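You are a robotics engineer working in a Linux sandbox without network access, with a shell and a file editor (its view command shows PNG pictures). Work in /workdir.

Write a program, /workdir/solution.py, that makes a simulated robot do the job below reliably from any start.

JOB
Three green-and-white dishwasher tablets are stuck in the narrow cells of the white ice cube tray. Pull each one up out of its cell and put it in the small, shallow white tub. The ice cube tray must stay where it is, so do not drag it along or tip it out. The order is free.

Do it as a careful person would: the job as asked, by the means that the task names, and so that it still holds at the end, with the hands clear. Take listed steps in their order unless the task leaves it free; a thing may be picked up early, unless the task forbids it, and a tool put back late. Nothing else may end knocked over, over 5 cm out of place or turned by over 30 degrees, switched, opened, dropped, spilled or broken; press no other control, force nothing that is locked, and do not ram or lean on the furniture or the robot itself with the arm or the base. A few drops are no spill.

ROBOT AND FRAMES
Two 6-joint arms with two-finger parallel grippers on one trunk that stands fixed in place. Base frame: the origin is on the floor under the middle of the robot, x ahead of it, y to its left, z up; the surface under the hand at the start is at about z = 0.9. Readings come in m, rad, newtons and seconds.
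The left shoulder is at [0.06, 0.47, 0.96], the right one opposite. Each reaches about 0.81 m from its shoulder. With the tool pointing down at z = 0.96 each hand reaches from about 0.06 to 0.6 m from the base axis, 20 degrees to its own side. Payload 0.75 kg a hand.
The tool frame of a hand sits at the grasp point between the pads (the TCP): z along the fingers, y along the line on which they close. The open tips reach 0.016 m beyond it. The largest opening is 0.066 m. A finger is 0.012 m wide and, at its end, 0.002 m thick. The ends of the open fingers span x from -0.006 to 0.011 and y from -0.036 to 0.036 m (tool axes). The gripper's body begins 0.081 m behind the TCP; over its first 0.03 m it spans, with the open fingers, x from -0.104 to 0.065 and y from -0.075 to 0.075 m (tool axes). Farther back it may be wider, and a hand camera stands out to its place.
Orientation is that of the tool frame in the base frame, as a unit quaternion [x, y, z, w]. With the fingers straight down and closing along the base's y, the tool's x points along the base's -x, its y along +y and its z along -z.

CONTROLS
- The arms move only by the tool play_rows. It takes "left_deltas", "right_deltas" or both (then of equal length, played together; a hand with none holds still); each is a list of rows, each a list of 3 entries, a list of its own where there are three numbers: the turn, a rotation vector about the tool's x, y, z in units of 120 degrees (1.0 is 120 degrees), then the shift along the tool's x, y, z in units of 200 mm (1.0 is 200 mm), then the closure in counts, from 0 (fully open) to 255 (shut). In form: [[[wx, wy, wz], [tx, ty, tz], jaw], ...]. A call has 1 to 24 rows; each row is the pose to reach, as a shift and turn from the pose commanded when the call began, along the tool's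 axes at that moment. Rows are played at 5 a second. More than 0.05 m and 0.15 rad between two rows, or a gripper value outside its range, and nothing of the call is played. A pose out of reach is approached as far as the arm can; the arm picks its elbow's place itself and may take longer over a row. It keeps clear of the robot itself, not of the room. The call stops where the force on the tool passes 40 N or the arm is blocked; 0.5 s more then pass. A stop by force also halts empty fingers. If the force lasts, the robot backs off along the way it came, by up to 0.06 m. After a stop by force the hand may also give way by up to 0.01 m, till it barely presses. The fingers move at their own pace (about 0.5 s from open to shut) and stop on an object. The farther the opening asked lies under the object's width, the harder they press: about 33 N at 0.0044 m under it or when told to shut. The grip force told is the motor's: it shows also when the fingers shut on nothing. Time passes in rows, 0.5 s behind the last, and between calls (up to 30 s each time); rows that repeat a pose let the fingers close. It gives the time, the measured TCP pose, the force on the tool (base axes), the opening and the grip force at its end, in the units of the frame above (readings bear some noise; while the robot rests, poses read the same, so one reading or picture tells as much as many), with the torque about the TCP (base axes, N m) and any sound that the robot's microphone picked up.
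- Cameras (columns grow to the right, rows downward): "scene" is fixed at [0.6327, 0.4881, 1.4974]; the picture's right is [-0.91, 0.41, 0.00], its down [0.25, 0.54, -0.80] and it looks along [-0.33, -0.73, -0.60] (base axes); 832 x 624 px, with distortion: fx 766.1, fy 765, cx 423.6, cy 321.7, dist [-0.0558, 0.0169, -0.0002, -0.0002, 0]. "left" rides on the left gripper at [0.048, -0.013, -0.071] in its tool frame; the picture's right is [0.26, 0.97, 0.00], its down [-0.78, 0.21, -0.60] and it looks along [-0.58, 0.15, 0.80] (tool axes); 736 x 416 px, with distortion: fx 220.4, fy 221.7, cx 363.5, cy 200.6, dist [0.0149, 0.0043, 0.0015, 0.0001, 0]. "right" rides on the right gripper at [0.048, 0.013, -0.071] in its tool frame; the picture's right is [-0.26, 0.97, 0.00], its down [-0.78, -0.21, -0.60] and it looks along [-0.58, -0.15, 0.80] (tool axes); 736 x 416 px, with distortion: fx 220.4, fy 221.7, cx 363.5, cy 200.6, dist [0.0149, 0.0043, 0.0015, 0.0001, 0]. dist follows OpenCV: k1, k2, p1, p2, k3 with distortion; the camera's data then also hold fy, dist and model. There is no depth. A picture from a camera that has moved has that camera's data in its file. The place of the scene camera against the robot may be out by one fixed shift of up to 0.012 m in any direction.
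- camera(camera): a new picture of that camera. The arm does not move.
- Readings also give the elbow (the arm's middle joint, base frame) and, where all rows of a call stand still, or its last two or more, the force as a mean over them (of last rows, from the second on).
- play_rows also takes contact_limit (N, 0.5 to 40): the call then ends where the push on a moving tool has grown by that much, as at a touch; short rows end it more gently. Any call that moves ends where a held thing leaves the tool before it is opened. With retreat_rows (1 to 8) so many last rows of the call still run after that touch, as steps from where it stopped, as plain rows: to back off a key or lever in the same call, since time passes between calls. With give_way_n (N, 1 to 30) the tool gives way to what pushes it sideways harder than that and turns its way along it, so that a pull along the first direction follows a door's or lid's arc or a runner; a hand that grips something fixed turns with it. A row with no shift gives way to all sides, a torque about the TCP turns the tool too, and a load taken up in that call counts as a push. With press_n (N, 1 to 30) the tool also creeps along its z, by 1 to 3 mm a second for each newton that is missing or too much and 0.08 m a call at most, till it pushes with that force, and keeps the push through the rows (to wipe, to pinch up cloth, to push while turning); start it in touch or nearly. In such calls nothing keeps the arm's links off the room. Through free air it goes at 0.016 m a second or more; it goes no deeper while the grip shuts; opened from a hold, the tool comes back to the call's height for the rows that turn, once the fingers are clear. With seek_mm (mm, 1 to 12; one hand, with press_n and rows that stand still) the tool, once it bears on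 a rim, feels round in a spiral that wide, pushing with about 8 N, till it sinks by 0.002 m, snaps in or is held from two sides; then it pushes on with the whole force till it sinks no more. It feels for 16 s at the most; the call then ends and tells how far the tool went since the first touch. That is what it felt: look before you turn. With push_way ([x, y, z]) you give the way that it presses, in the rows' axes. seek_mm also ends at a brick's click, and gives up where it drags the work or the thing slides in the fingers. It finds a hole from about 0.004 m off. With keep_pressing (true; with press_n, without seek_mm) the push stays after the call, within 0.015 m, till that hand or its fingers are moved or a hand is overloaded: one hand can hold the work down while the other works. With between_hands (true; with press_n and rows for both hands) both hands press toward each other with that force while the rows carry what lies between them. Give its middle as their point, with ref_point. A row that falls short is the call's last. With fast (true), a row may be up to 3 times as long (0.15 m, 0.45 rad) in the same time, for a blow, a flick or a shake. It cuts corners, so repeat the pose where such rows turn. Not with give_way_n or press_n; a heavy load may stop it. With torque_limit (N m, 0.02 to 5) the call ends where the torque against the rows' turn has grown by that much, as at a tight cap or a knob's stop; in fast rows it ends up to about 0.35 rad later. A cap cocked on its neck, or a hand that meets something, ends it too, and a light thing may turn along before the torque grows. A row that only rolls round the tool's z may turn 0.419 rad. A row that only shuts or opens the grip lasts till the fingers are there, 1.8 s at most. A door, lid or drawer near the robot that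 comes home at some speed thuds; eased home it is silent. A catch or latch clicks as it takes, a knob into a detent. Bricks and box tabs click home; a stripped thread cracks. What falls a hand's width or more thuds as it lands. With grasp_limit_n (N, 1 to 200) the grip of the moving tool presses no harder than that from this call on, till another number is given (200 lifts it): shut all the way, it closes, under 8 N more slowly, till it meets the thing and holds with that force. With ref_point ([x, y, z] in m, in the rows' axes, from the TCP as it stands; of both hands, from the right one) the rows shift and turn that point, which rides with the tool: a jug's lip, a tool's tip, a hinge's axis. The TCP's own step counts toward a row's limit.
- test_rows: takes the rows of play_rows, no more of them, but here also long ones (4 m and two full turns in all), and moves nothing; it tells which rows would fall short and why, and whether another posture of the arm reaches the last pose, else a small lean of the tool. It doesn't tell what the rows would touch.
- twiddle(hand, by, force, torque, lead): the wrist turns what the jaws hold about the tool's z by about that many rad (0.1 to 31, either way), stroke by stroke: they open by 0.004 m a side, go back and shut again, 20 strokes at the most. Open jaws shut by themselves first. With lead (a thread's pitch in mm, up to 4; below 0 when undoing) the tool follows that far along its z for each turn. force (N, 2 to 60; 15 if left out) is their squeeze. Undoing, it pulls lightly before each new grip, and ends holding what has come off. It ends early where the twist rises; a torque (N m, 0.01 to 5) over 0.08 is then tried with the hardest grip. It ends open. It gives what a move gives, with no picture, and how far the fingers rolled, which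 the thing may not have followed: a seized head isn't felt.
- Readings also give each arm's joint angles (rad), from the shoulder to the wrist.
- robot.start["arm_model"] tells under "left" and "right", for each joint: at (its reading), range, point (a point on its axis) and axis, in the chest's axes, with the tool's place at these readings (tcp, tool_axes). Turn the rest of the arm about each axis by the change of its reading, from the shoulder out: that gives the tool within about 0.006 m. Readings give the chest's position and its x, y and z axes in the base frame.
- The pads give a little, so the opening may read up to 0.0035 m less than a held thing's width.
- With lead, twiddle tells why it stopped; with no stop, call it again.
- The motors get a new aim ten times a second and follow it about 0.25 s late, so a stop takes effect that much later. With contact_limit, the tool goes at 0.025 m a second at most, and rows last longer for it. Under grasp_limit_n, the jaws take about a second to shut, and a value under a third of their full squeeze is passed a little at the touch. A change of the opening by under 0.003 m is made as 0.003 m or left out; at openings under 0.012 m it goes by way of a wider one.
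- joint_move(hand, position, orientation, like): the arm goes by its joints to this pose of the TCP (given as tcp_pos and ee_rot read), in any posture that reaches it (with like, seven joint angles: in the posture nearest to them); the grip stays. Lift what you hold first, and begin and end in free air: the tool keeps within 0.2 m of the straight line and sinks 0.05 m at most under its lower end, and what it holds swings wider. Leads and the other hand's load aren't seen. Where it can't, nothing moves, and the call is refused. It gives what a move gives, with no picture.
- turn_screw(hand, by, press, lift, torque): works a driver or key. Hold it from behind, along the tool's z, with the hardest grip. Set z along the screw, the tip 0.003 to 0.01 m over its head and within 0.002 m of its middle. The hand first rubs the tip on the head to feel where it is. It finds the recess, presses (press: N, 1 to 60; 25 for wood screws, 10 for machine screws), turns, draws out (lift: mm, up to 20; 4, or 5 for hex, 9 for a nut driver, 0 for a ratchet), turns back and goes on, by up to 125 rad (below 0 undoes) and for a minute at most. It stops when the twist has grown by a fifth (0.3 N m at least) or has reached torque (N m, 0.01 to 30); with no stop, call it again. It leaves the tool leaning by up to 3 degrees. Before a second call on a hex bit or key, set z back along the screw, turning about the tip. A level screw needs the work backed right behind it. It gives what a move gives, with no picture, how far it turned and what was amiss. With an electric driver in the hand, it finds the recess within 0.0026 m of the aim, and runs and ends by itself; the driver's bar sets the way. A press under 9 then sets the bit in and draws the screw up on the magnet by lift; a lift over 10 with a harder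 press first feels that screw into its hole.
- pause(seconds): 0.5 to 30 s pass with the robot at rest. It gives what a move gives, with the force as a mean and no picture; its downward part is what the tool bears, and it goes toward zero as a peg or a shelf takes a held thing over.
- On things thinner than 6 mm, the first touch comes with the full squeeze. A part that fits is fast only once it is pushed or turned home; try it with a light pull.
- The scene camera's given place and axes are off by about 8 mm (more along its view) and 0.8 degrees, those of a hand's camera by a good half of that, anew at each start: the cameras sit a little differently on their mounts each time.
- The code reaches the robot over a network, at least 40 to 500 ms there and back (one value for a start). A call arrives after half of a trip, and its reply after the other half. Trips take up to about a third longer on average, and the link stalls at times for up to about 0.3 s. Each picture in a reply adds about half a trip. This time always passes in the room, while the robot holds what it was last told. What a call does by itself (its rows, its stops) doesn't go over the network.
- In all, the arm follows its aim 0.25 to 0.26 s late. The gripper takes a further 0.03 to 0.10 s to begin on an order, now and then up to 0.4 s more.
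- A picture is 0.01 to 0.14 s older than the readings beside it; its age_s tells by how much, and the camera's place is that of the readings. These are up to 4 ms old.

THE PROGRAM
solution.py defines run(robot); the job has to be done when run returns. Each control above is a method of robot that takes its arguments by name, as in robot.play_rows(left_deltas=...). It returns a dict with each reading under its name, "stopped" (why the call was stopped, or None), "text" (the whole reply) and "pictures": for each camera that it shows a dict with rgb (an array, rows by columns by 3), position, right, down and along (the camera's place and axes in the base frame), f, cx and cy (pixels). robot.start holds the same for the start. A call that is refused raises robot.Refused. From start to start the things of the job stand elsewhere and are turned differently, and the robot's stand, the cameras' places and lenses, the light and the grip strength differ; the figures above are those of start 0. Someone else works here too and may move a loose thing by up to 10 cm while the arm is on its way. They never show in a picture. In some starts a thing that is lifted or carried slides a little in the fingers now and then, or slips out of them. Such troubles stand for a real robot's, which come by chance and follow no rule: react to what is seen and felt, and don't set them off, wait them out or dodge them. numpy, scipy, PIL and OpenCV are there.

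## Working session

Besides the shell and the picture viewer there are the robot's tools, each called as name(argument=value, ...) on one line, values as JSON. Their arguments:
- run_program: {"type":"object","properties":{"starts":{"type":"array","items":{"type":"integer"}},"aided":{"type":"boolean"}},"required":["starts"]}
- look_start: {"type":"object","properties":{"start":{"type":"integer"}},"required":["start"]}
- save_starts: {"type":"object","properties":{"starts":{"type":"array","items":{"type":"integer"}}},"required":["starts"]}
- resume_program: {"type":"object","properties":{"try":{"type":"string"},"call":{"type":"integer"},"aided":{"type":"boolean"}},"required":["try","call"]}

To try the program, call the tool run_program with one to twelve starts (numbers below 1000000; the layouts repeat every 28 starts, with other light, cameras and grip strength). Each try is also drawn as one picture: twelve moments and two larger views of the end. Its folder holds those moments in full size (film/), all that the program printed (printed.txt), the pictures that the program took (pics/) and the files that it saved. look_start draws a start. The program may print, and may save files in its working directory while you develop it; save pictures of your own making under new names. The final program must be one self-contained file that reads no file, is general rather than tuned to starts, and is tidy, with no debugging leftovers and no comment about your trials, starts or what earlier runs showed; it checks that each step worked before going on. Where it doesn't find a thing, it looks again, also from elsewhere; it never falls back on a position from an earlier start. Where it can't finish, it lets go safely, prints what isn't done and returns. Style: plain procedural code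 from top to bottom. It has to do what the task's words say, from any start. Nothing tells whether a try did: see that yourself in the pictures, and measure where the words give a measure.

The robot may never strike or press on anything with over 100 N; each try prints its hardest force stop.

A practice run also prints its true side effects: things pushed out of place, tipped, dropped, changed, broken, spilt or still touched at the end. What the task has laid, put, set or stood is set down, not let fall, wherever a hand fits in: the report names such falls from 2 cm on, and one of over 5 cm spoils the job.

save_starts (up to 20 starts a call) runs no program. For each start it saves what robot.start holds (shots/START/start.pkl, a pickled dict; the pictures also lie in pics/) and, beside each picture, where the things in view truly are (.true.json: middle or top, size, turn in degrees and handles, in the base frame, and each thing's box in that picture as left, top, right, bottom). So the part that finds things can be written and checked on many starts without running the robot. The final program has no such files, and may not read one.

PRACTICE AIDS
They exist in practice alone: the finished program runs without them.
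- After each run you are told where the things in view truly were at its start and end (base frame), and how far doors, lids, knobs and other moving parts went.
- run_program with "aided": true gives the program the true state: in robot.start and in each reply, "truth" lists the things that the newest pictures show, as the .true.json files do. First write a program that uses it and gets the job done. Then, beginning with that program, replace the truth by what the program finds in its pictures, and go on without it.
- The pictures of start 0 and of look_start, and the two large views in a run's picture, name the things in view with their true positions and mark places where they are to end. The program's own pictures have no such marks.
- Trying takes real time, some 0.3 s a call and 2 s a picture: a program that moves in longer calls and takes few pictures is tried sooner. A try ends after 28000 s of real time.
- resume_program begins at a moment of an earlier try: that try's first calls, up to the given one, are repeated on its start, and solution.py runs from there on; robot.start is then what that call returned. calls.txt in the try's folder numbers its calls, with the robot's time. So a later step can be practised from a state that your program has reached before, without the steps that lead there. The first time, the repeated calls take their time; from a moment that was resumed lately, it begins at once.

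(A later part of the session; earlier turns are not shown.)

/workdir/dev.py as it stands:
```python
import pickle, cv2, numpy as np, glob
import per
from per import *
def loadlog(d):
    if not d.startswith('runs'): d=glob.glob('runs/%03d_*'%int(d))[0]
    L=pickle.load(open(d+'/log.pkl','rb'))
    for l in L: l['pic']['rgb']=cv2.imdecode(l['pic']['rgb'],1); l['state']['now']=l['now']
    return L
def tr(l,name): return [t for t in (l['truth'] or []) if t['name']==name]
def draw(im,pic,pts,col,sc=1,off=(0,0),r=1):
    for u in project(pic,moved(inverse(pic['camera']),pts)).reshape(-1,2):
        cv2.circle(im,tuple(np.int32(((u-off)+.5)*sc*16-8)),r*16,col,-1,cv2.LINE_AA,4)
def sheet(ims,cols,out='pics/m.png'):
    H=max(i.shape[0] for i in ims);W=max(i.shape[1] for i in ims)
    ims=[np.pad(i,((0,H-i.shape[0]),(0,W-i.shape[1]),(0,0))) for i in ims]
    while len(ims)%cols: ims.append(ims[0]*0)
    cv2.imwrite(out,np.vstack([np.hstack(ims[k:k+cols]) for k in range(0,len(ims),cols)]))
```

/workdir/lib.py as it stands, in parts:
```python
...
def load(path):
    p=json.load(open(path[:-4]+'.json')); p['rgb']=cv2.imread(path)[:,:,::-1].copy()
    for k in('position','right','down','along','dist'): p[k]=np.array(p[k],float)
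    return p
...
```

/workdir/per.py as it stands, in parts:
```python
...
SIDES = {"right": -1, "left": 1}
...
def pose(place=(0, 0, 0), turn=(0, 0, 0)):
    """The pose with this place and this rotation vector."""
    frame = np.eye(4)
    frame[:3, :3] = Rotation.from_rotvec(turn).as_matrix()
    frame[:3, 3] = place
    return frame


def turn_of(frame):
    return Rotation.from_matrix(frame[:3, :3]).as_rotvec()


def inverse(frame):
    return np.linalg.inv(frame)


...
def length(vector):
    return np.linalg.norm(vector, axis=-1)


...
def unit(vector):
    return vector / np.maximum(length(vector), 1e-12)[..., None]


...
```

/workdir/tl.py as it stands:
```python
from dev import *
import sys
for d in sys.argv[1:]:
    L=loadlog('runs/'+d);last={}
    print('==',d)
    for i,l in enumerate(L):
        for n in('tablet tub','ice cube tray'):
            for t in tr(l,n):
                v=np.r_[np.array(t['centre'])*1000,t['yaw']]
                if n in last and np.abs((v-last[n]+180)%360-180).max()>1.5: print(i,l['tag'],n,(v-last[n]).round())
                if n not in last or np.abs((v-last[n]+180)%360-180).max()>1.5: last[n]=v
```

```bash
cd /workdir && python3 tl.py 009_start2 009_start5 009_start9 009_start6; grep -v "creep" runs/009_start2/notes.txt | cut -c1-130 | head -150
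```

```text
== 009_start2
28 pull_out ice cube tray [ 6.  2. 24.  0.]
29 find_tub ice cube tray [97. 20. 53.  0.]
31 find_tub ice cube tray [ 24. -12.   8.   0.]
33 find_tub ice cube tray [-63.  58.  25.  -1.]
34 <genexpr> ice cube tray [  92. -112.  -50.   -2.]
36 find_tub tablet tub [-6.  4.  0.  1.]
36 find_tub ice cube tray [-39.   2. -17.  -2.]
38 find_tub tablet tub [-4.  4.  0.  0.]
38 find_tub ice cube tray [-7.  5. 18.  1.]
40 find_tub ice cube tray [-41.  42.  46.   0.]
42 find_tub ice cube tray [ 49.   1. -27.   3.]
44 <genexpr> ice cube tray [ 19. -17. -33.   1.]
46 find_tub tablet tub [-32.  31.   0.  -1.]
46 find_tub ice cube tray [-45.  44.  -4.   0.]
47 survey tablet tub [13.  1.  0. -8.]
47 survey ice cube tray [-35. 101. -43.   1.]
58 <genexpr> tablet tub [7. 1. 0. 1.]
== 009_start5
19 pull_out ice cube tray [0. 3. 0. 0.]
33 pull_out ice cube tray [-1.  3.  0.  0.]
== 009_start9
== 009_start6
19 pull_out ice cube tray [-2.  3.  0. -1.]
32 pull_out ice cube tray [-2. -2.  0.  0.]
[0] locate tray scene 0.33 0.994
[0] locate tub scene 0.33 0.716
[0] survey scene [True, True] 3 0
[0] attempt 0 right [371.9 -69.2 922. ] [np.float64(0.61), 0.6, 0.5, np.float64(0.65), 0.5, np.float64(0.76)]
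[0] mount right 0.889
[1] locate tray right 0.05 0.939
[1] close 0 [-15.5  14.4  72.7] 5.34 0.015
[2] locate tray right 0 0.993
[2] close 1 [-0.5 -0.1 46.2] 0.353 0.015
[3] locate tray right 0 0.996
[3] close 2 [ 0.7 -0.9 15.4] 0.184 0.015
[4] locate tray right 0 0.976
[4] close 3 [0.1 0.8 3.6] 0.175 0.015
[5] locate tray right 0 0.97
[5] close 4 [ 0.2 -0.4  0.8] 0.155 0.015
[5] shut 0.014 18.1
[6] locate tray right 0 0.972
[6] lift [ 3.2  0.3 15. ] [ 0.2 -0.3]
[7] locate tub right 0.04 0.79
[7] locate tub right 0.15 0.79
[7] release 27 [  7.   12.3 648.5  11.5]
[7] line 0 [-56.3  30.8  50.2] 10.3
[8] locate tub right 0 0.678
[8] locate tub right 0.04 0.883
[8] line 1 [ 0.6  4.5 39.7] 2.43
[9] locate tub right 0 0.915
[9] line 2 [ 0.5  2.6 12.5] 1.73
[9] STOPPED call 40 stopped in row 1 (right hand): the force on the tool passed its limit at 40 N (the readings are from after the
[10] locate tub right 0 0.855
[10] counted 1 2
[11] locate tray scene 0.05 1.09
[11] locate tub scene 0.05 0.843
[11] survey scene [True, True] 2 1
[11] attempt 1 right [319.1 -96.  922. ] [np.float64(0.63), 0.6, 0.5, np.float64(0.65)]
[12] locate tray right 0.05 1.02
[12] close 0 [ 4.7  6.7 73.5] 4.91 0.015
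[13] locate tray right 0 0.997
[13] close 1 [ 1.2 -4.6 24. ] 0.254 0.015
[14] locate tray right 0 0.992
[14] close 2 [-0.5 -0.4 12.2] 0.405 0.015
[15] locate tray right 0 0.981
[15] close 3 [-0.4 -0.6  5.8] 0.0597 0.015
[16] locate tray right 0 0.961
[16] close 4 [ 0.5  0.2 -0.1] 0.321 0.015
[16] shut 0.014 18.4
[17] locate tray right 0 0.964
[17] lift [ 2.3  0.2 14.7] [-0.  -0.4]
[18] locate tub right 0.04 0.885
[18] release 30 [ 7.  11.7 40.5 11.3]
[18] line 0 [-65.3 -20.1  76.9] 11.2
[19] locate tub right 0 0.623
[19] locate tub right 0.04 0.651
[19] locate tub right 0.15 0.651
[19] line 1 [-3.5 -0.9 37.9] 1.78
[20] locate tub right 0 0.712
[20] locate tub right 0.04 0.72
[20] locate tub right 0.15 0.72
[20] line 2 [ 0.5  1.  15.3] 2.18
[21] locate tub right 0 0.663
[21] locate tub right 0.04 0.663
[21] locate tub right 0.15 0.663
[21] line 3 [-1.2  0.2 -6.2] 1.04
[22] locate tub right 0 0.873
[22] counted 2 4
[23] locate tray scene 0.05 1.1
[23] locate tub scene 0.05 0.873
[23] survey scene [True, True] 1 2
[23] attempt 2 left [417.6   5.9 922. ] [np.float64(0.66), 0.6]
[23] mount left 0.852
[24] locate tray left 0.05 1.01
[24] close 0 [-24.3   0.6  66. ] 5.02 0.015
[25] locate tray left 0 0.993
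[25] close 1 [ 1.1  2.3 46. ] 0.643 0.015
[26] locate tray left 0 0.946
[26] close 2 [-1.1 -0.3  4.7] 1.08 0.015
[27] locate tray left 0 0.916
[27] close 3 [  1.1  -1.7 -10. ] 0.943 0.015
[27] shut 0.0191 18.1
[28] locate tray left 0 0.257
[28] lift [ 4.  -0.4 23. ] [0. 0.]
[29] locate tub left 0.04 0.394
[29] locate tub left 0.15 0.543
[30] locate tub scene 0.04 0.877
[31] locate tub left 0.04 0.421
[31] locate tub left 0.15 0.437
[32] locate tub scene 0.04 0.765
[32] locate tub scene 0.15 0.765
[32] locate tub scene 0.33 0.777
[33] locate tub left 0.04 0.466
[33] locate tub left 0.15 0.59
[33] release 48 [17.   8.1  8.   9.7]
[33] line 0 [-144.    11.3  102.9] 29
[34] locate tub left 0 0.396
[34] locate tub left 0.04 0.396
[34] locate tub left 0.15 0.396
[35] locate tub scene 0 0.322
[35] locate tub scene 0.04 0.411
[35] locate tub scene 0.15 0.418
[36] locate tub left 0.04 0.523
[36] locate tub left 0.15 0.523
[37] locate tub scene 0.04 0.308
[37] locate tub scene 0.15 0.442
[37] locate tub scene 0.33 0.459
[38] locate tub left 0.04 0.434
[38] locate tub left 0.15 0.468
[39] locate tub scene 0.04 0.294
[39] locate tub scene 0.15 0.395
[39] locate tub scene 0.33 0.395
[40] locate tub left 0.04 0.396
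[40] locate tub left 0.15 0.461
[41] locate tub scene 0.04 0.403
[41] locate tub scene 0.15 0.643
[41] locate tub scene 0.33 0.643
[42] locate tub left 0.04 0.38
[42] locate tub left 0.15 0.513
[43] locate tub scene 0.04 0.679
[43] locate tub scene 0.15 0.679
[43] locate tub scene 0.33 0.679
[43] release 39 [ 7.  22.8  1.9 11.7]
[43] line 1 [-21.1   0.4  82.8] 3.29
[44] locate tub left 0 0.388
[44] locate tub left 0.04 0.388
[44] locate tub left 0.15 0.388
[45] locate tub scene 0 0.488
[45] locate tub scene 0.04 0.493
[45] locate tub scene 0.15 0.493
[45] line 2 [ 2.9  1.1 51. ] 1.28
[46] locate tub left 0.04 0.403
[46] locate tub left 0.15 0.572
[46] release 18 [  7.   14.  133.   18.5]
[47] locate tray scene 0.05 0.584
[47] locate tray scene 0.33 0.992
[47] locate tub scene 0.05 0.174
[47] locate tub scene 0.33 0.819
[47] survey scene [True, True] 1 2
[47] attempt 3 left [483.4 133.  922. ] [np.float64(1.32), 0.6]
[48] locate tray left 0.05 0.542
[48] locate tray left 0.15 0.542
[49] locate tray left 0.05 0.522
[49] locate tray left 0.15 0.522
[50] locate tray left 0.05 0.998
[50] close 0 [-10.    0.8  70.5] 27.3 0.015
[51] locate tray left 0 1.02
[51] close 1 [-2.4  2.5 61.8] 2.25 0.015
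[52] locate tray left 0 1
[52] close 2 [-0.5  0.4 21.3] 0.273 0.015
[53] locate tray left 0 0.955
[53] close 3 [-0.1 -0.  -0.5] 0.328 0.015
[53] shut 0.0142 18
[54] locate tray left 0 0.989
```

View /workdir/runs/009_start2/film.png

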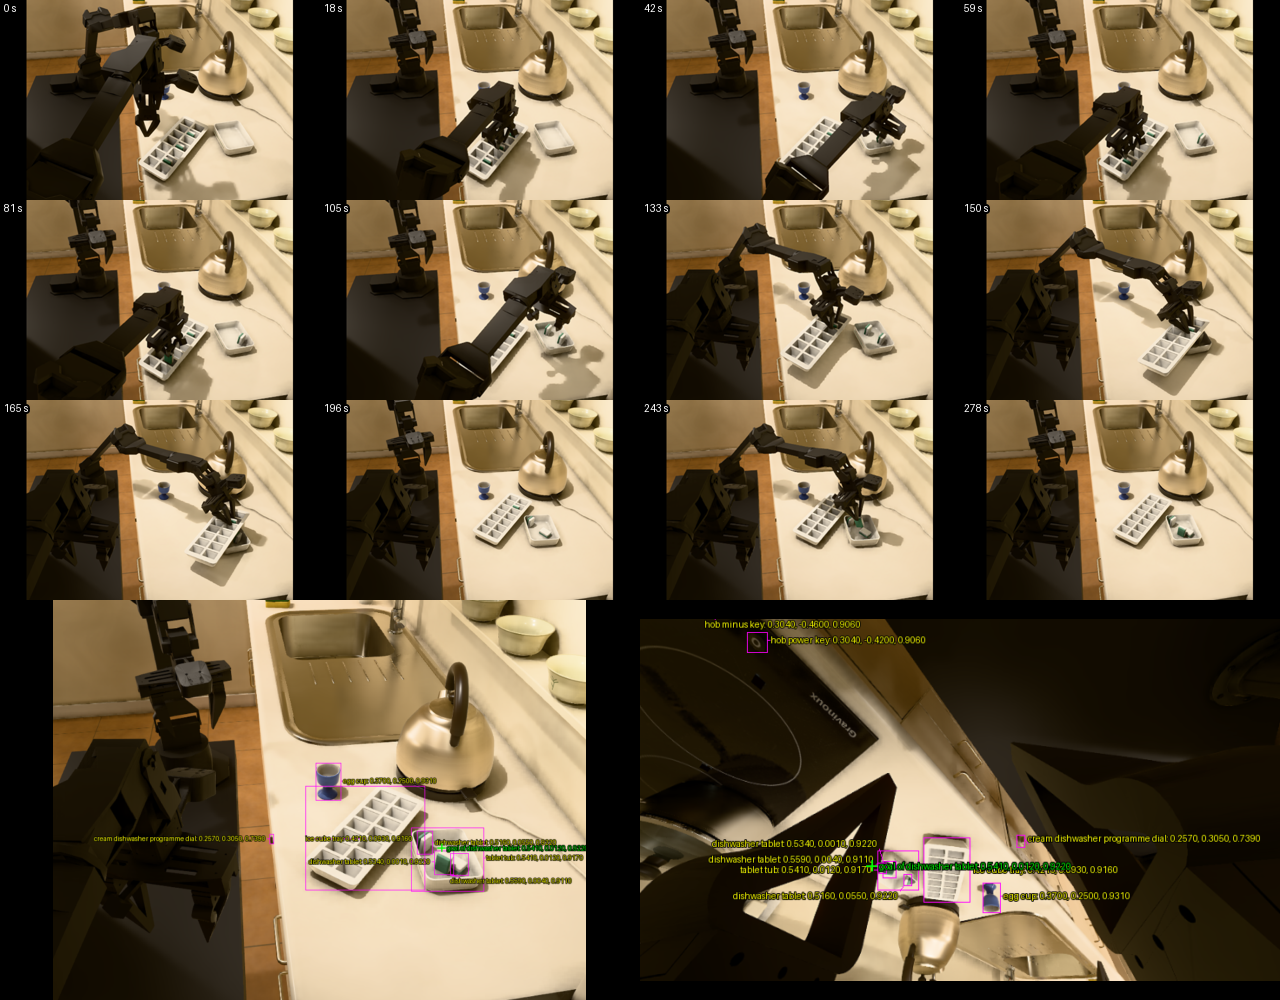

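```bash
cd /workdir && grep -v "locate" runs/009_start2/notes.txt | cut -c1-110 | awk '/^\[(3|4|5|6|8|9|20|26|27)\]/' | tr -s ' '
```

```text
[3] close 2 [ 0.7 -0.9 15.4] 0.184 0.015
[3] creep [ 0. 1.1 10.4] [0. 0.1 0.2] [5.0, 6.1, 7.0]
[3] creep [0.1 1.1 7.8] [0. 0.1 0.3] [4.1, 6.1, 7.1]
[3] creep [0.8 1. 7.3] [-0. -0.1 -0.2] [4.4, 4.9, 6.3]
[3] creep [-0.1 0.4 1.1] [-0.1 -0. -0.2] [5.6, 8.3, 6.3]
[3] creep [-0.1 0.4 -1.1] [-0.3 0. 0.1] [5.8, 8.5, 6.3]
[4] close 3 [0.1 0.8 3.6] 0.175 0.015
[4] creep [-0.6 -0.5 3.6] [-0.1 -0. 0.1] [5.8, 8.5, 6.3]
[4] creep [-0.5 -0.6 0.7] [-0. -0.1 0.1] [5.9, 9.2, 6.3]
[5] close 4 [ 0.2 -0.4 0.8] 0.155 0.015
[5] shut 0.014 18.1
[5] creep [-2.5 -0.5 -4. ] [ 0. 0. -0.] [9.3, 13.4, 10.2]
[5] creep [-2.5 -0.6 -3.9] [ 0. 0. -0.] [-9.5, -12.4, -4.9]
[5] creep [-1. -0.9 0.8] [ 0.1 -0.1 0. ] [-14.8, -18.6, -5.6]
[5] creep [ -1. -0.9 -11.2] [ 0.1 -0.1 0. ] [-14.8, -18.6, -5.6]
[5] creep [-0.5 -0.6 -7.8] [ 0.2 -0.2 0. ] [-16.9, -19.7, -6.0]
[5] creep [ 0.3 -0.9 -4.5] [-0.2 0.2 0.1] [-16.1, -19.8, -5.9]
[5] creep [-0. -1.1 -2. ] [-0.2 0.2 0.1] [-14.3, -19.1, -6.9]
[5] creep [ 0.7 -0.2 -0.9] [0. 0.1 0.1] [-5.9, -7.7, 0.1]
[6] lift [ 3.2 0.3 15. ] [ 0.2 -0.3]
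[6] creep [ 0. 0. -14.] [ 0. 0. -0.] [-5.9, -7.7, 0.1]
[6] creep [ 0. 0.4 -12.9] [-0. -0.1 0. ] [-10.2, -14.2, -6.5]
[6] creep [ -0.3 0.1 -10.6] [-0.1 0. -0. ] [-11.6, -16.4, -6.7]
[6] creep [-0.6 -0.3 -9.2] [-0.2 0.1 -0. ] [-12.0, -16.3, -8.2]
[6] creep [ 0. 0.3 -4.2] [ 0. 0. -0.] [-12.9, -17.1, -7.6]
[6] creep [ 0.1 0. -1.4] [ 0. 0. -0.] [-12.9, -17.5, -7.5]
[6] creep [0.1 0.4 0.3] [ 0. 0. -0.] [-14.1, -18.3, -7.7]
[8] line 1 [ 0.6 4.5 39.7] 2.43
[8] creep [-3. 3.3 21.4] [ 1.5 -1.9 0.5] [-24.0, -19.8, -7.2]
[8] creep [-0.3 2.7 16.7] [-0. -0.3 -0.4] [-22.6, -18.4, -8.0]
[8] creep [-1. 3.4 -5. ] [-1. 1.2 -0.1] [25.6, 21.6, 4.8]
[9] line 2 [ 0.5 2.6 12.5] 1.73
[9] creep [-1. 2.5 12.7] [-0.7 1.6 0. ] [25.6, 21.6, 4.8]
[9] creep [0.2 1.4 5.1] [-0.4 0.5 -0. ] [31.1, 23.2, 4.9]
[9] STOPPED call 40 stopped in row 1 (right hand): the force on the tool passed its limit at 40 N (the reading
[9] creep [ 0. 0. -12.] [ 0. -0. 0.] [16.2, 14.1, 5.6]
[9] creep [ -0.3 -0.3 -12.2] [-0.1 0.1 0.1] [-5.5, -3.7, -4.4]
[9] creep [-0.5 -0.2 -5.8] [ 0. -0.1 -0. ] [-17.7, -14.8, -8.2]
[9] creep [0.2 0.2 8.2] [ 0.3 -0.5 0. ] [-25.1, -20.1, -7.3]
[20] line 2 [ 0.5 1. 15.3] 2.18
[20] creep [-0.6 1.6 15.4] [-1.3 -0.4 -1.7] [13.0, 13.5, 5.9]
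[20] creep [0.1 1.3 3.7] [-0.7 0.4 -0.3] [19.5, 19.7, 5.2]
[20] creep [-0.5 0.4 -5.9] [-0.3 0.3 0.2] [25.1, 25.8, 4.2]
[26] close 2 [-1.1 -0.3 4.7] 1.08 0.015
[26] creep [-0.9 0.3 4.7] [1. 0.4 0.1] [12.1, -15.6, 5.4]
[26] creep [-1.8 -1. -9.8] [ 0.7 0.5 -0.1] [9.9, -13.7, -1.0]
[27] close 3 [ 1.1 -1.7 -10. ] 0.943 0.015
[27] shut 0.0191 18.1
[27] creep [-3.4 -0.1 -4. ] [ 0. 0. -0.] [5.9, -8.2, -2.7]
[27] creep [-1.6 1.4 -3.3] [ 0.1 -0. 0. ] [-7.8, 10.2, -8.9]
[27] creep [-0.5 -0.2 6.2] [-0.5 -0.3 0.1] [-11.5, 15.2, -8.8]
[27] creep [-0.5 -0.2 -5.8] [-0.5 -0.3 0.1] [-11.5, 15.2, -8.8]
[27] creep [ 0.5 -0.3 6.9] [-0.9 -0.3 0. ] [-17.9, 24.5, -7.6]
```

```bash
cd /workdir && cat > arm.py <<'EOF'
from dev import *
def model(start,hand):
    S=pickle.load(open('shots/%d/start.pkl'%(start%28),'rb'));return S,S['arm_model'][hand]
if __name__=='__main__':
    S,m=model(2,'right');print(m); print([k for k in S])
    C=pickle.load(open('runs/009_start2/calls.pkl','rb'));print(C[20][2]);print({k:v for k,v in C[20][3].items() if k!='truth'})
EOF
python3 arm.py; python3 - <<'EOF'
import pickle
C=pickle.load(open('/workdir/runs/009_start2/calls.pkl','rb'))
EOF
```

```text
{'at': [1.04196, 0.17401, 0.0, 1.14022, -0.00017, 1.83836, 1.04039], 'range': [[-3.05433, 3.05433], [-1.81514, 1.22173], [0.0, 0.0], [0.03491, 3.10669], [-3.05433, 3.05433], [-1.8326, 2.19911], [-3.05433, 3.05433]], 'point': [[0.06, -0.47, -0.0481], [0.06, -0.47, 0.0], [0.06, -0.47, 0.0], [0.1158, -0.3745, 0.2852], [0.2134, -0.2075, 0.3359], [0.2622, -0.124, 0.3613], [0.2616, -0.125, 0.2566]], 'axis': [[0.0, 0.0, 1.0], [-0.8634, 0.5046, 0.0], [0.0, 0.0, 0.0], [-0.8634, 0.5046, 0.0], [0.4881, 0.8351, 0.2538], [-0.8633, 0.5046, -0.0001], [-0.0055, -0.0096, -0.9999]], 'slides': [False, False, False, False, False, False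, False], 'tcp': [0.2612, -0.1259, 0.1616], 'tool_axes': [[-1.0, -0.0007, 0.0047], [-0.0008, 1.0, -0.0096], [-0.0047, -0.0096, -0.9999]]}
['stopped', 'text', 'clock', 'left_tcp_pos', 'left_ee_rot', 'left_wrist_force', 'left_ft_torque', 'left_gripper_width', 'left_finger_force', 'left_joint angles', 'left_elbow', 'right_tcp_pos', 'right_ee_rot', 'right_wrist_force', 'right_ft_torque', 'right_gripper_width', 'right_finger_force', 'right_joint angles', 'right_elbow', 'chest position', 'chest axes', 'pictures', 'arm_model']
{'right_deltas': [[[0.001798320750644157, -0.0006440319797737316, -9.555370619789249e-06], [0.001063352431190101, -0.0034638421949644005, -0.01492564898745774], 255]]}
{'stopped': None, 'clock': 28.9, 'left_tcp_pos': [0.13, 0.2201, 1.1069], 'left_ee_rot': [0.596, 0.803, 0.001, 0.001], 'left_wrist_force': [0.7, -4.7, 0.9], 'left_ft_torque': [0.01, -0.04, 0.04], 'left_gripper_width': 0.0661, 'left_finger_force': 0.0, 'left_joint angles': [1.299, -0.318, 0.0, 1.744, -0.002, 1.717, 0.019], 'left_elbow': [0.05, 0.5062, 1.2639], 'right_tcp_pos': [0.371, -0.0486, 0.9767], 'right_ee_rot': [0.941, -0.337, -0.005, -0.018], 'right_wrist_force': [-12.9, -17.1, -7.6], 'right_ft_torque': [0.26, -0.29, -0.01], 'right_gripper_width': 0.014, 'right_finger_force': 18.4, 'right_joint angles': [0.927, 0.595, 0.0, 0.972, 0.019, 1.543, -1.527], 'right_elbow': [0.1901, -0.296, 1.1749], "right joints allow a turn about the tool's z of": [4.538, -1.396], 'chest position': [-0.0, -0.0002, 0.96], 'chest axes': [[1.0, 0.0, 0.0], [0.0, 1.0, 0.0], [0.0, 0.0, 1.0]]}
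```

```bash
cd /workdir && cat > arm.py <<'EOF'
from dev import *
from scipy.optimize import least_squares
np.set_printoptions(suppress=True,precision=1,linewidth=200)
IDX=[0,1,3,4,5,6]
def model(start,hand):
    S=pickle.load(open('shots/%d/start.pkl'%(start%28),'rb'));return S,S['arm_model'][hand]
def fk(m,q):
    T=np.eye(4)
    for i,a in zip(IDX,q):
        p=np.array(m['point'][i]);T=T@pose(p,(a-m['at'][i])*unit(np.array(m['axis'][i])))@pose(-p)
    E=pose(m['tcp'],Rotation.from_matrix(np.array(m['tool_axes']).T).as_rotvec())
    return pose((0,0,.96))@T@E
def ik(m,T,q0):
    f=lambda q:(lambda D:np.r_[D[:3,3],.2*turn_of(D)])(inverse(T)@fk(m,q))
    return least_squares(f,q0).x
def rp(o,h): return pose(o[h+'_tcp_pos'],Rotation.from_quat(o[h+'_ee_rot']).as_rotvec())
if __name__=='__main__':
    import sys
    d,h=sys.argv[1],sys.argv[2];a,b=int(sys.argv[3]),int(sys.argv[4])
    S,m=model(int(d.split('start')[1]),h)
    C=pickle.load(open('runs/%s/calls.pkl'%d,'rb'))
    cmd=rp(S,h);last=S
    for n,li,k,o in C:
        if h+'_deltas' not in k: continue
        r=k[h+'_deltas'][-1];D=pose(np.array(r[1])*.2,np.array(r[0])*np.radians(120))
        cmd=cmd@D;q=np.array(o[h+'_joint angles'])[IDX];ql=np.array(last[h+'_joint angles'])[IDX]
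        want=ik(m,rp(last,h)@D,ql)-ik(m,rp(last,h),ql)
        if a<=n<=b:
            print(n,len(k[h+'_deltas']),'q3 %.2f'%q[2],'cmd-read',1000*(cmd-rp(o,h))[:3,3],'dq',(1000*(ik(m,cmd,q)-q)).round(),'asked',(1000*want).round(),'went',(1000*(q-ql)).round())
        last=o
EOF
python3 arm.py 009_start2 right 1 48 | tr -s ' '
```

```text
1 10 q3 1.74 cmd-read [-0.7 -2.4 1.6] dq [ -6. -13. 6. 7. -2. -13.] asked [ 257. -491. 607. -2. -125. -1023.] went [ 262. -480. 602. -7. -124. -1009.]
4 11 q3 0.89 cmd-read [ 2.1 -1.2 -3.1] dq [ -6. -1. 12. 1. -11. -6.] asked [ -397. 865. -851. 5. -25. -1482.] went [ -391. 857. -854. 14. -18. -1483.]
6 5 q3 0.92 cmd-read [-1.1 0.7 -6.4] dq [ 2. 4. 16. 2. -14. -4.] asked [ 27. 35. 40. 4. -99. -63.] went [ 19. 31. 34. 3. -96. -65.]
8 4 q3 1.02 cmd-read [-0.8 0.1 -3.5] dq [ 2. 4. 5. -1. -4. -3.] asked [ -0. 2. 91. 3. -88. -5.] went [ 0. 3. 99. 6. -97. -5.]
10 1 q3 1.03 cmd-read [-0.9 -0.2 -3.9] dq [ 2. 3. 10. -2. -6. 2.] asked [ -0. -1. 12. -1. -11. 3.] went [ 0. 0. 7. 0. -9. -3.]
11 1 q3 1.03 cmd-read [-1.7 -0.8 -6.4] dq [ 2. 1. 20. 2. -15. -0.] asked [ -0. -2. 14. -1. -12. 5.] went [ 0. 0. 3. -4. -3. 8.]
12 1 q3 1.05 cmd-read [-1.6 -0.7 -3.1] dq [ 2. -2. 16. 3. -11. -4.] asked [ 0. -3. 16. 1. -12. -3.] went [ 0. 0. 20. 0. -16. 0.]
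13 1 q3 1.06 cmd-read [-1.6 -1.1 -2. ] dq [-2. -4. 16. 5. -9. -3.] asked [-1. -2. 8. 2. -7. -5.] went [ 2. 0. 7. 0. -9. -5.]
15 1 q3 1.07 cmd-read [-1.2 -0.6 -2. ] dq [-3. -4. 14. 6. -9. -2.] asked [ -1. 2. 6. 2. -10. 1.] went [ 0. 2. 8. 0. -10. 0.]
17 3 q3 1.07 cmd-read [-0.7 -1.3 -1.8] dq [-1. -4. 12. 1. -5. -2.] asked [-0. 0. -0. 0. 0. 0.] went [-2. 0. 2. 5. -4. 0.]
18 1 q3 1.07 cmd-read [ 0.9 -0.9 0.6] dq [-3. 2. -4. 1. 7. -4.] asked [ -2. 4. -16. 0. 12. -2.] went [ 0. -2. 0. 0. 0. 0.]
19 1 q3 1.05 cmd-read [ 1. -0.2 -1.6] dq [-3. 7. -5. 2. 3. -3.] asked [ -2. 5. -17. 0. 12. -2.] went [ -2. 0. -16. 0. 16. -3.]
20 1 q3 1.04 cmd-read [ 0.8 -0.2 -2. ] dq [-2. 8. -8. 3. 7. -4.] asked [ -1. 3. -15. 1. 15. -1.] went [ -1. 2. -12. 0. 10. 0.]
21 1 q3 1.02 cmd-read [ 0.1 0.3 -2.3] dq [-0. 7. -3. 4. -0. -2.] asked [ -0. 4. -17. 1. 18. 0.] went [ -2. 5. -22. 0. 25. -2.]
22 1 q3 1.01 cmd-read [-0. 1.3 -1.8] dq [ 1. 3. -1. 3. -5. 2.] asked [ 2. -3. -5. -1. 3. 4.] went [ 0. 2. -7. 0. 8. 0.]
23 1 q3 1.00 cmd-read [-0.7 1.5 -0.9] dq [ 3. 2. -1. -0. -3. 6.] asked [ 2. -0. -6. -1. 2. 4.] went [ 0. 0. -7. 2. 0. 0.]
25 1 q3 1.00 cmd-read [-0.7 1.1 1. ] dq [ 3. 2. -8. -0. 5. 6.] asked [ 0. -0. -9. -0. 10. 0.] went [ 0. 0. -2. 0. 2. 0.]
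26 1 q3 0.99 cmd-read [-0.4 1. 1.7] dq [ 2. 1. -9. 2. 4. 5.] asked [-1. -1. -8. 2. 10. -1.] went [ 0. 0. -7. 0. 11. 0.]
27 1 q3 0.99 cmd-read [0.2 1.3 3.3] dq [ 1. -0. -11. 2. 4. 4.] asked [-1. -1. -7. 1. 7. -1.] went [ 0. 0. -5. 0. 7. 0.]
28 1 q3 0.97 cmd-read [0.2 1. 1.3] dq [-0. -1. -2. 4. -3. 4.] asked [-1. -1. -8. 1. 5. -1.] went [ 0. 0. -18. 0. 12. 0.]
29 1 q3 0.96 cmd-read [0.1 1. 1.5] dq [-0. -2. -1. 4. -2. 3.] asked [-0. -1. -8. 0. 9. -0.] went [ 0. 0. -9. 0. 9. 0.]
30 1 q3 0.96 cmd-read [0. 0.6 1.2] dq [-0. -3. 2. 4. -5. 4.] asked [ 0. -0. -4. -0. 5. 0.] went [ 0. 0. -7. 0. 7. 0.]
31 3 q3 0.84 cmd-read [-0. 0.4 -1.7] dq [-0. 2. 5. 4. -5. 6.] asked [ 0. 10. -111. 0. 101. 2.] went [ 0. 5. -113. 0. 101. 0.]
32 19 q3 0.79 cmd-read [ 2.1 -0.6 -0.5] dq [ -1. -1. 6. -8. -12. 6.] asked [-202. 61. -63. 5. -339. 1520.] went [-201. 60. -56. 14. -335. 1520.]
34 6 q3 0.62 cmd-read [ 2.4 0. -1.2] dq [ 0. -1. 9. -11. -19. 5.] asked [ -36. 135. -163. -30. -143. -43.] went [ -38. 134. -167. -28. -136. -42.]
36 1 q3 0.47 cmd-read [0.2 0.2 0.6] dq [ 0. -13. 26. -4. -20. 0.] asked [ 0. 69. -135. -4. 107. 10.] went [ 0. 79. -147. -10. 106. 14.]
37 1 q3 0.51 cmd-read [-0.7 -1.2 19.1] dq [ -1. -43. 30. -2. -22. -3.] asked [ -1. -16. 40. 8. -20. -8.] went [ 0. 15. 33. 5. -17. -5.]
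39 1 q3 0.62 cmd-read [-1.6 -0.6 23.8] dq [ 0. -53. 34. -2. -25. -4.] asked [ 2. -54. 121. -9. -96. 1.] went [ 0. -40. 110. -9. -89. 2.]
40 1 q3 0.62 cmd-read [-1.6 -1.6 21.6] dq [ -0. -72. 79. -3. -61. -5.] asked [ -1. -23. 56. 1. -43. -1.] went [ 0. -2. 7. 2. -6. 0.]
41 3 q3 0.63 cmd-read [-1.9 -1.7 23.8] dq [ -0. -72. 74. -3. -56. -5.] asked [ 0. 0. -0. -0. 0. 0.] went [ 0. 0. 5. 0. -5. 0.]
42 1 q3 0.63 cmd-read [-1.7 -1.5 27. ] dq [ -0. -71. 61. -3. -45. -5.] asked [ 0. 2. -15. 0. 12. -0.] went [0. 0. 2. 0. 0. 0.]
43 1 q3 0.61 cmd-read [-1.3 -1.4 23.6] dq [ 0. -68. 65. -5. -52. -3.] asked [ 0. 3. -15. -1. 10. 3.] went [ 0. -1. -17. 0. 16. 0.]
44 1 q3 0.56 cmd-read [-1.7 -1.6 12.6] dq [ -0. -68. 98. -4. -75. -4.] asked [ -1. 10. -30. 1. 22. -1.] went [ 0. 7. -58. 0. 42. 0.]
45 3 q3 0.61 cmd-read [-5.5 -4.5 37.1] dq [ -0. -110. 102. -4. -65. -4.] asked [ -0. -75. 57. 0. 18. -0.] went [ 0. -32. 51. 0. 10. 0.]
46 6 q3 0.76 cmd-read [-8.8 -6.4 30.4] dq [ 4. -106. 97. -6. -65. 2.] asked [ 50. -221. 159. -23. 155. 44.] went [ 49. -220. 151. -26. 164. 41.]
48 10 q3 1.75 cmd-read [ -8.4 -11.4 0. ] dq [ 35. -63. 54. -16. -22. 24.] asked [ 584. -930. 991. 5. 295. 34.] went [ 623. -940. 992. -30. 281. 76.]
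```

```bash
cd /workdir && cat > t22.py <<'EOF'
from arm import *
import sys
for d in sys.argv[1:]:
  C=pickle.load(open('runs/%s/calls.pkl'%d,'rb'))
  for h in SIDES:
    S,m=model(int(d.split('start')[1]),h);last=S;hist=[]
    for n,li,k,o in C:
        if h+'_deltas' not in k: continue
        r=k[h+'_deltas'][-1];D=pose(np.array(r[1])*.2,np.array(r[0])*np.radians(120))
        q=np.array(o[h+'_joint angles'])[IDX];ql=np.array(last[h+'_joint angles'])[IDX]
        want=ik(m,rp(last,h)@D,ql)-ik(m,rp(last,h),ql)
        miss=1000*(rp(o,h)-rp(last,h)@D)[:3,3]
        s='%s %s %d rows %d dt %.1f q3 %.2f askz %.1f miss %s asked %s went %s F %s'%(d[4:],h[0],n,len(k[h+'_deltas']),o['clock']-last['clock'],q[2],1000*(rp(last,h)@D-rp(last,h))[2,3],miss,(1000*want).round()[[1,2,4]],(1000*(q-ql)).round()[[1,2,4]],np.round(o[h+'_wrist_force']))
        if len(k[h+'_deltas'])==1 and length(miss)>6.5: print('  ',hist[-1]);print('**',s)
        hist.append(s);last=o
EOF
python3 t22.py 009_start2 009_start5 009_start9 009_start6 | tr -s ' '| cut -c1-170
```

```text
 start2 r 36 rows 1 dt 1.1 q3 0.47 askz -2.9 miss [ 2.3 -0.1 -1.8] asked [ 69. -135. 107.] went [ 79. -147. 106.] F [-23. -18. -8.]
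** start2 r 37 rows 1 dt 0.8 q3 0.51 askz -3.2 miss [ 0.9 1.3 -18.5] asked [-16. 40. -20.] went [ 15. 33. -17.] F [26. 22. 5.]
 start2 r 43 rows 1 dt 0.7 q3 0.61 askz 3.0 miss [-0.5 -0.2 3.4] asked [ 3. -15. 10.] went [ -1. -17. 16.] F [-18. -15. -8.]
** start2 r 44 rows 1 dt 1.0 q3 0.56 askz 3.0 miss [ 0.2 0.2 11. ] asked [ 10. -30. 22.] went [ 7. -58. 42.] F [-25. -20. -7.]
 start2 r 92 rows 1 dt 0.7 q3 0.66 askz -2.8 miss [ 0.6 -0.2 -3.7] asked [ -4. 21. -27.] went [ 1. 21. -28.] F [13. 14. 6.]
** start2 r 94 rows 1 dt 1.5 q3 0.69 askz -3.0 miss [ 0.6 0. -8.7] asked [-17. 45. -40.] went [ 2. 33. -32.] F [20. 20. 5.]
 start2 r 94 rows 1 dt 1.5 q3 0.69 askz -3.0 miss [ 0.6 0. -8.7] asked [-17. 45. -40.] went [ 2. 33. -32.] F [20. 20. 5.]
** start2 r 95 rows 1 dt 0.8 q3 0.76 askz -2.9 miss [-0.4 0.3 -6.7] asked [-22. 55. -47.] went [-17. 67. -55.] F [25. 26. 4.]
 start2 r 100 rows 1 dt 0.7 q3 0.73 askz 3.0 miss [ 0.3 -0. 1.6] asked [ 3. -16. 14.] went [ -2. -13. 11.] F [-9. -8. -8.]
** start2 r 101 rows 1 dt 0.8 q3 0.71 askz 1.6 miss [ 0.3 -0.3 6.6] asked [ 4. -15. 16.] went [ 0. -22. 22.] F [-12. -12. -8.]
 start2 l 111 rows 4 dt 1.6 q3 0.76 askz -29.3 miss [ -1. 0.5 -11.7] asked [ -19. 131. -104.] went [ -5. 144. -112.] F [ 12. -16. 5.]
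** start2 l 113 rows 1 dt 1.1 q3 0.81 askz -2.9 miss [ -1.5 -1.1 -11.6] asked [-19. 47. -47.] went [ -2. 51. -52.] F [ 10. -14. -1.]
 start2 l 116 rows 1 dt 0.8 q3 0.81 askz 2.3 miss [-0.1 1.5 -1.6] asked [ 6. -19. 13.] went [ 0. -2. 3.] F [-8. 10. -9.]
** start2 l 117 rows 1 dt 0.7 q3 0.78 askz 2.9 miss [-0.2 -0.2 6.6] asked [ 10. -28. 17.] went [ 2. -31. 21.] F [-12. 15. -9.]
 start2 l 117 rows 1 dt 0.7 q3 0.78 askz 2.9 miss [-0.2 -0.2 6.6] asked [ 10. -28. 17.] went [ 2. -31. 21.] F [-12. 15. -9.]
** start2 l 118 rows 1 dt 0.8 q3 0.74 askz 3.0 miss [ 0.7 -0.2 9.7] asked [ 13. -35. 32.] went [ 2. -45. 39.] F [-18. 24. -8.]
 start2 l 178 rows 3 dt 2.2 q3 0.66 askz -0.0 miss [ 0.1 -0.2 0. ] asked [ 0. -0. 0.] went [ 0. 0. -2.] F [ 3. -2. 2.]
** start2 l 179 rows 1 dt 0.8 q3 0.65 askz 3.0 miss [-0.7 0.5 -9.8] asked [ 3. -16. 13.] went [14. -7. 14.] F [-23. 21. -8.]
 start2 l 179 rows 1 dt 0.8 q3 0.65 askz 3.0 miss [-0.7 0.5 -9.8] asked [ 3. -16. 13.] went [14. -7. 14.] F [-23. 21. -8.]
** start2 l 180 rows 1 dt 0.8 q3 0.68 askz 3.0 miss [ 0.4 -1.2 -10.1] asked [-21. 34. -33.] went [ -3. 30. -35.] F [ 18. -15. 6.]
 start2 l 195 rows 1 dt 1.2 q3 0.72 askz -3.0 miss [-0.7 -0.5 -0.9] asked [ -1. 12. -11.] went [ 4. 7. -5.] F [ 6. -4. 6.]
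** start2 l 196 rows 1 dt 0.7 q3 0.75 askz -3.0 miss [-0.7 -0.7 -6.9] asked [ -8. 24. -23.] went [ -2. 35. -31.] F [ 13. -10. 6.]
 start2 l 200 rows 1 dt 0.9 q3 0.78 askz 2.2 miss [-1. -0.5 -0. ] asked [ 9. -24. 15.] went [ 2. -9. 4.] F [-15. 12. -8.]
** start2 l 201 rows 1 dt 0.7 q3 0.74 askz 1.7 miss [0.5 0.1 7.6] asked [ 15. -34. 23.] went [ 2. -36. 22.] F [-22. 18. -8.]
 start2 l 220 rows 1 dt 1.3 q3 0.43 askz -3.0 miss [ 0.6 -1.2 4.8] asked [ 90. -174. 134.] went [ 96. -200. 144.] F [-20. 20. -9.]
** start2 l 221 rows 1 dt 0.8 q3 0.47 askz -3.2 miss [-0.2 -0.8 -6.6] asked [-7. 22. -6.] went [ -4. 36. -15.] F [ 11. -13. 7.]
 start2 l 222 rows 1 dt 0.7 q3 0.48 askz -3.0 miss [ 0.1 0.6 -0.1] asked [-14. 39. -31.] went [-2. 14. -9.] F [ 12. -12. 7.]
** start2 l 223 rows 1 dt 0.8 q3 0.55 askz -2.9 miss [ 0.6 -0.3 -12.4] asked [-21. 53. -42.] went [ -6. 61. -51.] F [ 22. -22. 7.]
 start2 l 234 rows 1 dt 0.8 q3 0.65 askz -2.6 miss [-0.2 -0.6 -3. ] asked [ -7. 25. -28.] went [ -2. 25. -28.] F [ 11. -10. 7.]
** start2 l 236 rows 1 dt 1.7 q3 0.71 askz -3.0 miss [ 1.3 -0.4 -7.5] asked [-34. 80. -70.] went [-16. 68. -66.] F [ 22. -22. 9.]
 start2 l 254 rows 1 dt 0.7 q3 0.56 askz -2.9 miss [ 0.7 -0.7 1.3] asked [ -4. 19. -19.] went [ -2. 10. -17.] F [ 9. -9. 7.]
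** start2 l 255 rows 1 dt 0.9 q3 0.59 askz -3.2 miss [-0.2 0.5 -8.2] asked [-3. 15. -8.] went [ -3. 40. -25.] F [ 6. -4. 2.]
 start2 l 255 rows 1 dt 0.9 q3 0.59 askz -3.2 miss [-0.2 0.5 -8.2] asked [-3. 15. -8.] went [ -3. 40. -25.] F [ 6. -4. 2.]
** start2 l 257 rows 1 dt 1.4 q3 0.68 askz -3.0 miss [ -1.2 -1.6 -15.3] asked [-41. 94. -81.] went [-12. 86. -77.] F [ 26. -27. 4.]
 start5 r 13 rows 1 dt 0.8 q3 0.76 askz 2.4 miss [-1.3 -0.7 1.4] asked [ 11. -29. 17.] went [ 0. -13. 9.] F [ -5. -12. -8.]
** start5 r 14 rows 1 dt 0.8 q3 0.71 askz 0.2 miss [-0.7 0.2 14.4] asked [ 21. -40. 24.] went [ 2. -50. 33.] F [-13. -27. -8.]
 start5 r 30 rows 1 dt 0.8 q3 0.68 askz -3.2 miss [ 0.1 0.8 -2.2] asked [-6. 18. -4.] went [ 0. 14. -3.] F [8. 7. 5.]
** start5 r 31 rows 1 dt 0.8 q3 0.71 askz -3.0 miss [-0.6 -0.1 -6.8] asked [ -5. 21. -19.] went [ 0. 30. -23.] F [14. 11. 4.]
 start5 r 102 rows 1 dt 0.8 q3 0.56 askz -3.1 miss [-0.9 1.6 -4.6] asked [-5. 18. -8.] went [ 2. 17. -7.] F [10. 11. 6.]
** start5 r 103 rows 1 dt 0.9 q3 0.60 askz -3.1 miss [ 0.6 -0.6 -10.7] asked [-21. 54. -41.] went [ 0. 42. -32.] F [16. 18. 5.]
 start5 r 103 rows 1 dt 0.9 q3 0.60 askz -3.1 miss [ 0.6 -0.6 -10.7] asked [-21. 54. -41.] went [ 0. 42. -32.] F [16. 18. 5.]
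** start5 r 105 rows 1 dt 1.5 q3 0.70 askz -3.0 miss [ 1.9 -1.9 -14.2] asked [-35. 89. -82.] went [-16. 94. -87.] F [26. 27. 2.]
 start5 r 157 rows 1 dt 1.6 q3 0.30 askz -3.0 miss [-0.3 0.8 0.4] asked [ 49. -94. 65.] went [ 63. -124. 81.] F [-13. -13. -2.]
** start5 r 158 rows 1 dt 0.8 q3 0.33 askz -3.0 miss [ 0.5 1. -13.3] asked [-24. 57. -32.] went [ 9. 30. -16.] F [10. 10. 3.]
 start5 r 158 rows 1 dt 0.8 q3 0.33 askz -3.0 miss [ 0.5 1. -13.3] asked [-24. 57. -32.] went [ 9. 30. -16.] F [10. 10. 3.]
** start5 r 159 rows 1 dt 0.8 q3 0.52 askz -2.7 miss [ 1.7 -0.2 -16.4] asked [-100. 214. -135.] went [ -63. 187. -122.] F [27. 26. 3.]
 start5 r 163 rows 1 dt 0.8 q3 0.52 askz 3.0 miss [-0.9 -1.2 0.3] asked [ 4. -18. 14.] went [-5. 0. 9.] F [-0. -1. -8.]
** start5 r 164 rows 1 dt 0.8 q3 0.49 askz 3.0 miss [ 0.1 -0.7 10.1] asked [ 19. -47. 28.] went [ 0. -37. 23.] F [-8. -9. -7.]
 start9 r 6 rows 6 dt 2.9 q3 0.83 askz -52.6 miss [ 2.3 -1.1 -5.6] asked [ -13. 201. -195.] went [ 3. 189. -187.] F [10. 10. 6.]
** start9 r 8 rows 1 dt 1.4 q3 0.87 askz -3.0 miss [ 0.3 -0.1 -8. ] asked [-14. 36. -35.] went [ 0. 35. -36.] F [18. 18. 4.]
 start9 r 11 rows 1 dt 0.8 q3 0.86 askz 2.5 miss [-1.5 -0.6 1.2] asked [ 9. -24. 15.] went [ 0. -13. 10.] F [-7. -8. -7.]
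** start9 r 12 rows 1 dt 0.9 q3 0.84 askz 0.3 miss [-1.1 0.2 6.6] asked [ 13. -25. 12.] went [ -1. -22. 13.] F [-11. -14. -7.]
 start9 r 12 rows 1 dt 0.9 q3 0.84 askz 0.3 miss [-1.1 0.2 6.6] asked [ 13. -25. 12.] went [ -1. -22. 13.] F [-11. -14. -7.]
** start9 r 13 rows 1 dt 0.9 q3 0.80 askz 2.9 miss [-0.3 0.2 7. ] asked [ 17. -40. 36.] went [ 1. -35. 31.] F [-18. -21. -7.]
 start9 r 28 rows 1 dt 0.9 q3 0.69 askz -2.9 miss [ 2.1 -1.5 -2.5] asked [-10. 31. -23.] went [ 1. 14. -8.] F [11. 11. 5.]
** start9 r 29 rows 1 dt 0.8 q3 0.72 askz -2.0 miss [ 0.5 -0.2 -6.9] asked [ -8. 25. -25.] went [ 0. 30. -30.] F [14. 16. 5.]
 start9 r 29 rows 1 dt 0.8 q3 0.72 askz -2.0 miss [ 0.5 -0.2 -6.9] asked [ -8. 25. -25.] went [ 0. 30. -30.] F [14. 16. 5.]
** start9 r 31 rows 1 dt 1.7 q3 0.80 askz -3.0 miss [ -1.7 2.1 -11.5] asked [-34. 87. -88.] went [-14. 76. -79.] F [22. 24. 1.]
 start9 r 80 rows 1 dt 1.1 q3 0.64 askz -3.0 miss [2. 1.7 4.6] asked [ -5. 20. -17.] went [ 6. -6. -13.] F [-3. -2. 3.]
** start9 r 81 rows 1 dt 1.1 q3 0.66 askz -3.0 miss [ 0.9 -0.6 -8.7] asked [-4. 11. 8.] went [ 0. 28. -5.] F [-15. -14. -6.]
 start9 r 82 rows 1 dt 0.9 q3 0.67 askz -3.0 miss [1.4 0.5 2.2] asked [-13. 38. -34.] went [ 0. 5. -10.] F [9. 9. 6.]
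** start9 r 83 rows 1 dt 0.8 q3 0.72 askz -3.0 miss [ 0.1 -0.2 -15.5] asked [-15. 40. -29.] went [ 1. 55. -40.] F [19. 17. 4.]
 start9 r 83 rows 1 dt 0.8 q3 0.72 askz -3.0 miss [ 0.1 -0.2 -15.5] asked [-15. 40. -29.] went [ 1. 55. -40.] F [19. 17. 4.]
** start9 r 85 rows 1 dt 1.8 q3 0.80 askz -3.0 miss [ 0. 0.7 -8.4] asked [-34. 89. -93.] went [-17. 80. -89.] F [24. 23. 2.]
 start9 r 105 rows 1 dt 0.9 q3 0.72 askz 2.4 miss [-0.7 -0.2 3.8] asked [ 11. -28. 16.] went [ 0. -18. 9.] F [ -7. -12. -7.]
** start9 r 106 rows 1 dt 0.9 q3 0.68 askz 3.0 miss [ 0.1 0.1 12.4] asked [ 16. -40. 32.] went [ 0. -49. 38.] F [-14. -24. -7.]
 start9 r 118 rows 5 dt 2.6 q3 0.65 askz -32.2 miss [ 0.4 -1.7 -2.3] asked [ 81. 14. -246.] went [ 91. -1. -227.] F [-19. -21. -5.]
** start9 r 120 rows 1 dt 2.0 q3 0.70 askz -3.0 miss [ 0.8 2.6 -11.8] asked [-14. 41. -37.] went [ 1. 50. -56.] F [ 3. 3. -2.]
 start9 r 121 rows 1 dt 0.8 q3 0.72 askz -3.1 miss [ 0.5 0.4 -5.7] asked [-19. 48. -33.] went [ 0. 25. -12.] F [20. 20. 4.]
** start9 r 123 rows 1 dt 1.8 q3 0.78 askz -3.0 miss [ 0.5 -1.1 -6.8] asked [-10. 31. -29.] went [-10. 52. -49.] F [23. 25. 2.]
 start6 r 21 rows 1 dt 1.3 q3 0.98 askz 3.0 miss [-0.2 -0. -2.4] asked [ 6. -20. 20.] went [ 0. -1. 4.] F [-0. -1. -9.]
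** start6 r 22 rows 1 dt 1.0 q3 0.94 askz 3.0 miss [0.6 0.2 6.8] asked [ 3. -16. 16.] went [ 0. -35. 31.] F [-5. -8. -8.]
 start6 r 104 rows 1 dt 1.1 q3 0.74 askz -2.1 miss [-1.2 0.4 -2.8] asked [-1. 8. -7.] went [ -1. 17. -12.] F [14. 12. 6.]
** start6 r 106 rows 1 dt 2.3 q3 0.78 askz -3.0 miss [ 0.8 -1.2 -6.9] asked [-13. 38. -36.] went [ -4. 40. -37.] F [18. 14. 5.]
 start6 r 106 rows 1 dt 2.3 q3 0.78 askz -3.0 miss [ 0.8 -1.2 -6.9] asked [-13. 38. -36.] went [ -4. 40. -37.] F [18. 14. 5.]
** start6 r 107 rows 1 dt 1.0 q3 0.82 askz -2.7 miss [ 0.7 -0.8 -7.2] asked [-12. 33. -30.] went [ -3. 41. -37.] F [22. 18. 3.]
 start6 r 167 rows 1 dt 1.0 q3 0.68 askz -2.8 miss [ 1.1 -0.5 -4.1] asked [-12. 30. -13.] went [-2. 23. -8.] F [13. 12. 6.]
** start6 r 168 rows 1 dt 1.0 q3 0.72 askz -2.8 miss [-0.7 -0.3 -8.2] asked [-15. 39. -33.] went [ -5. 44. -34.] F [18. 18. 5.]
```

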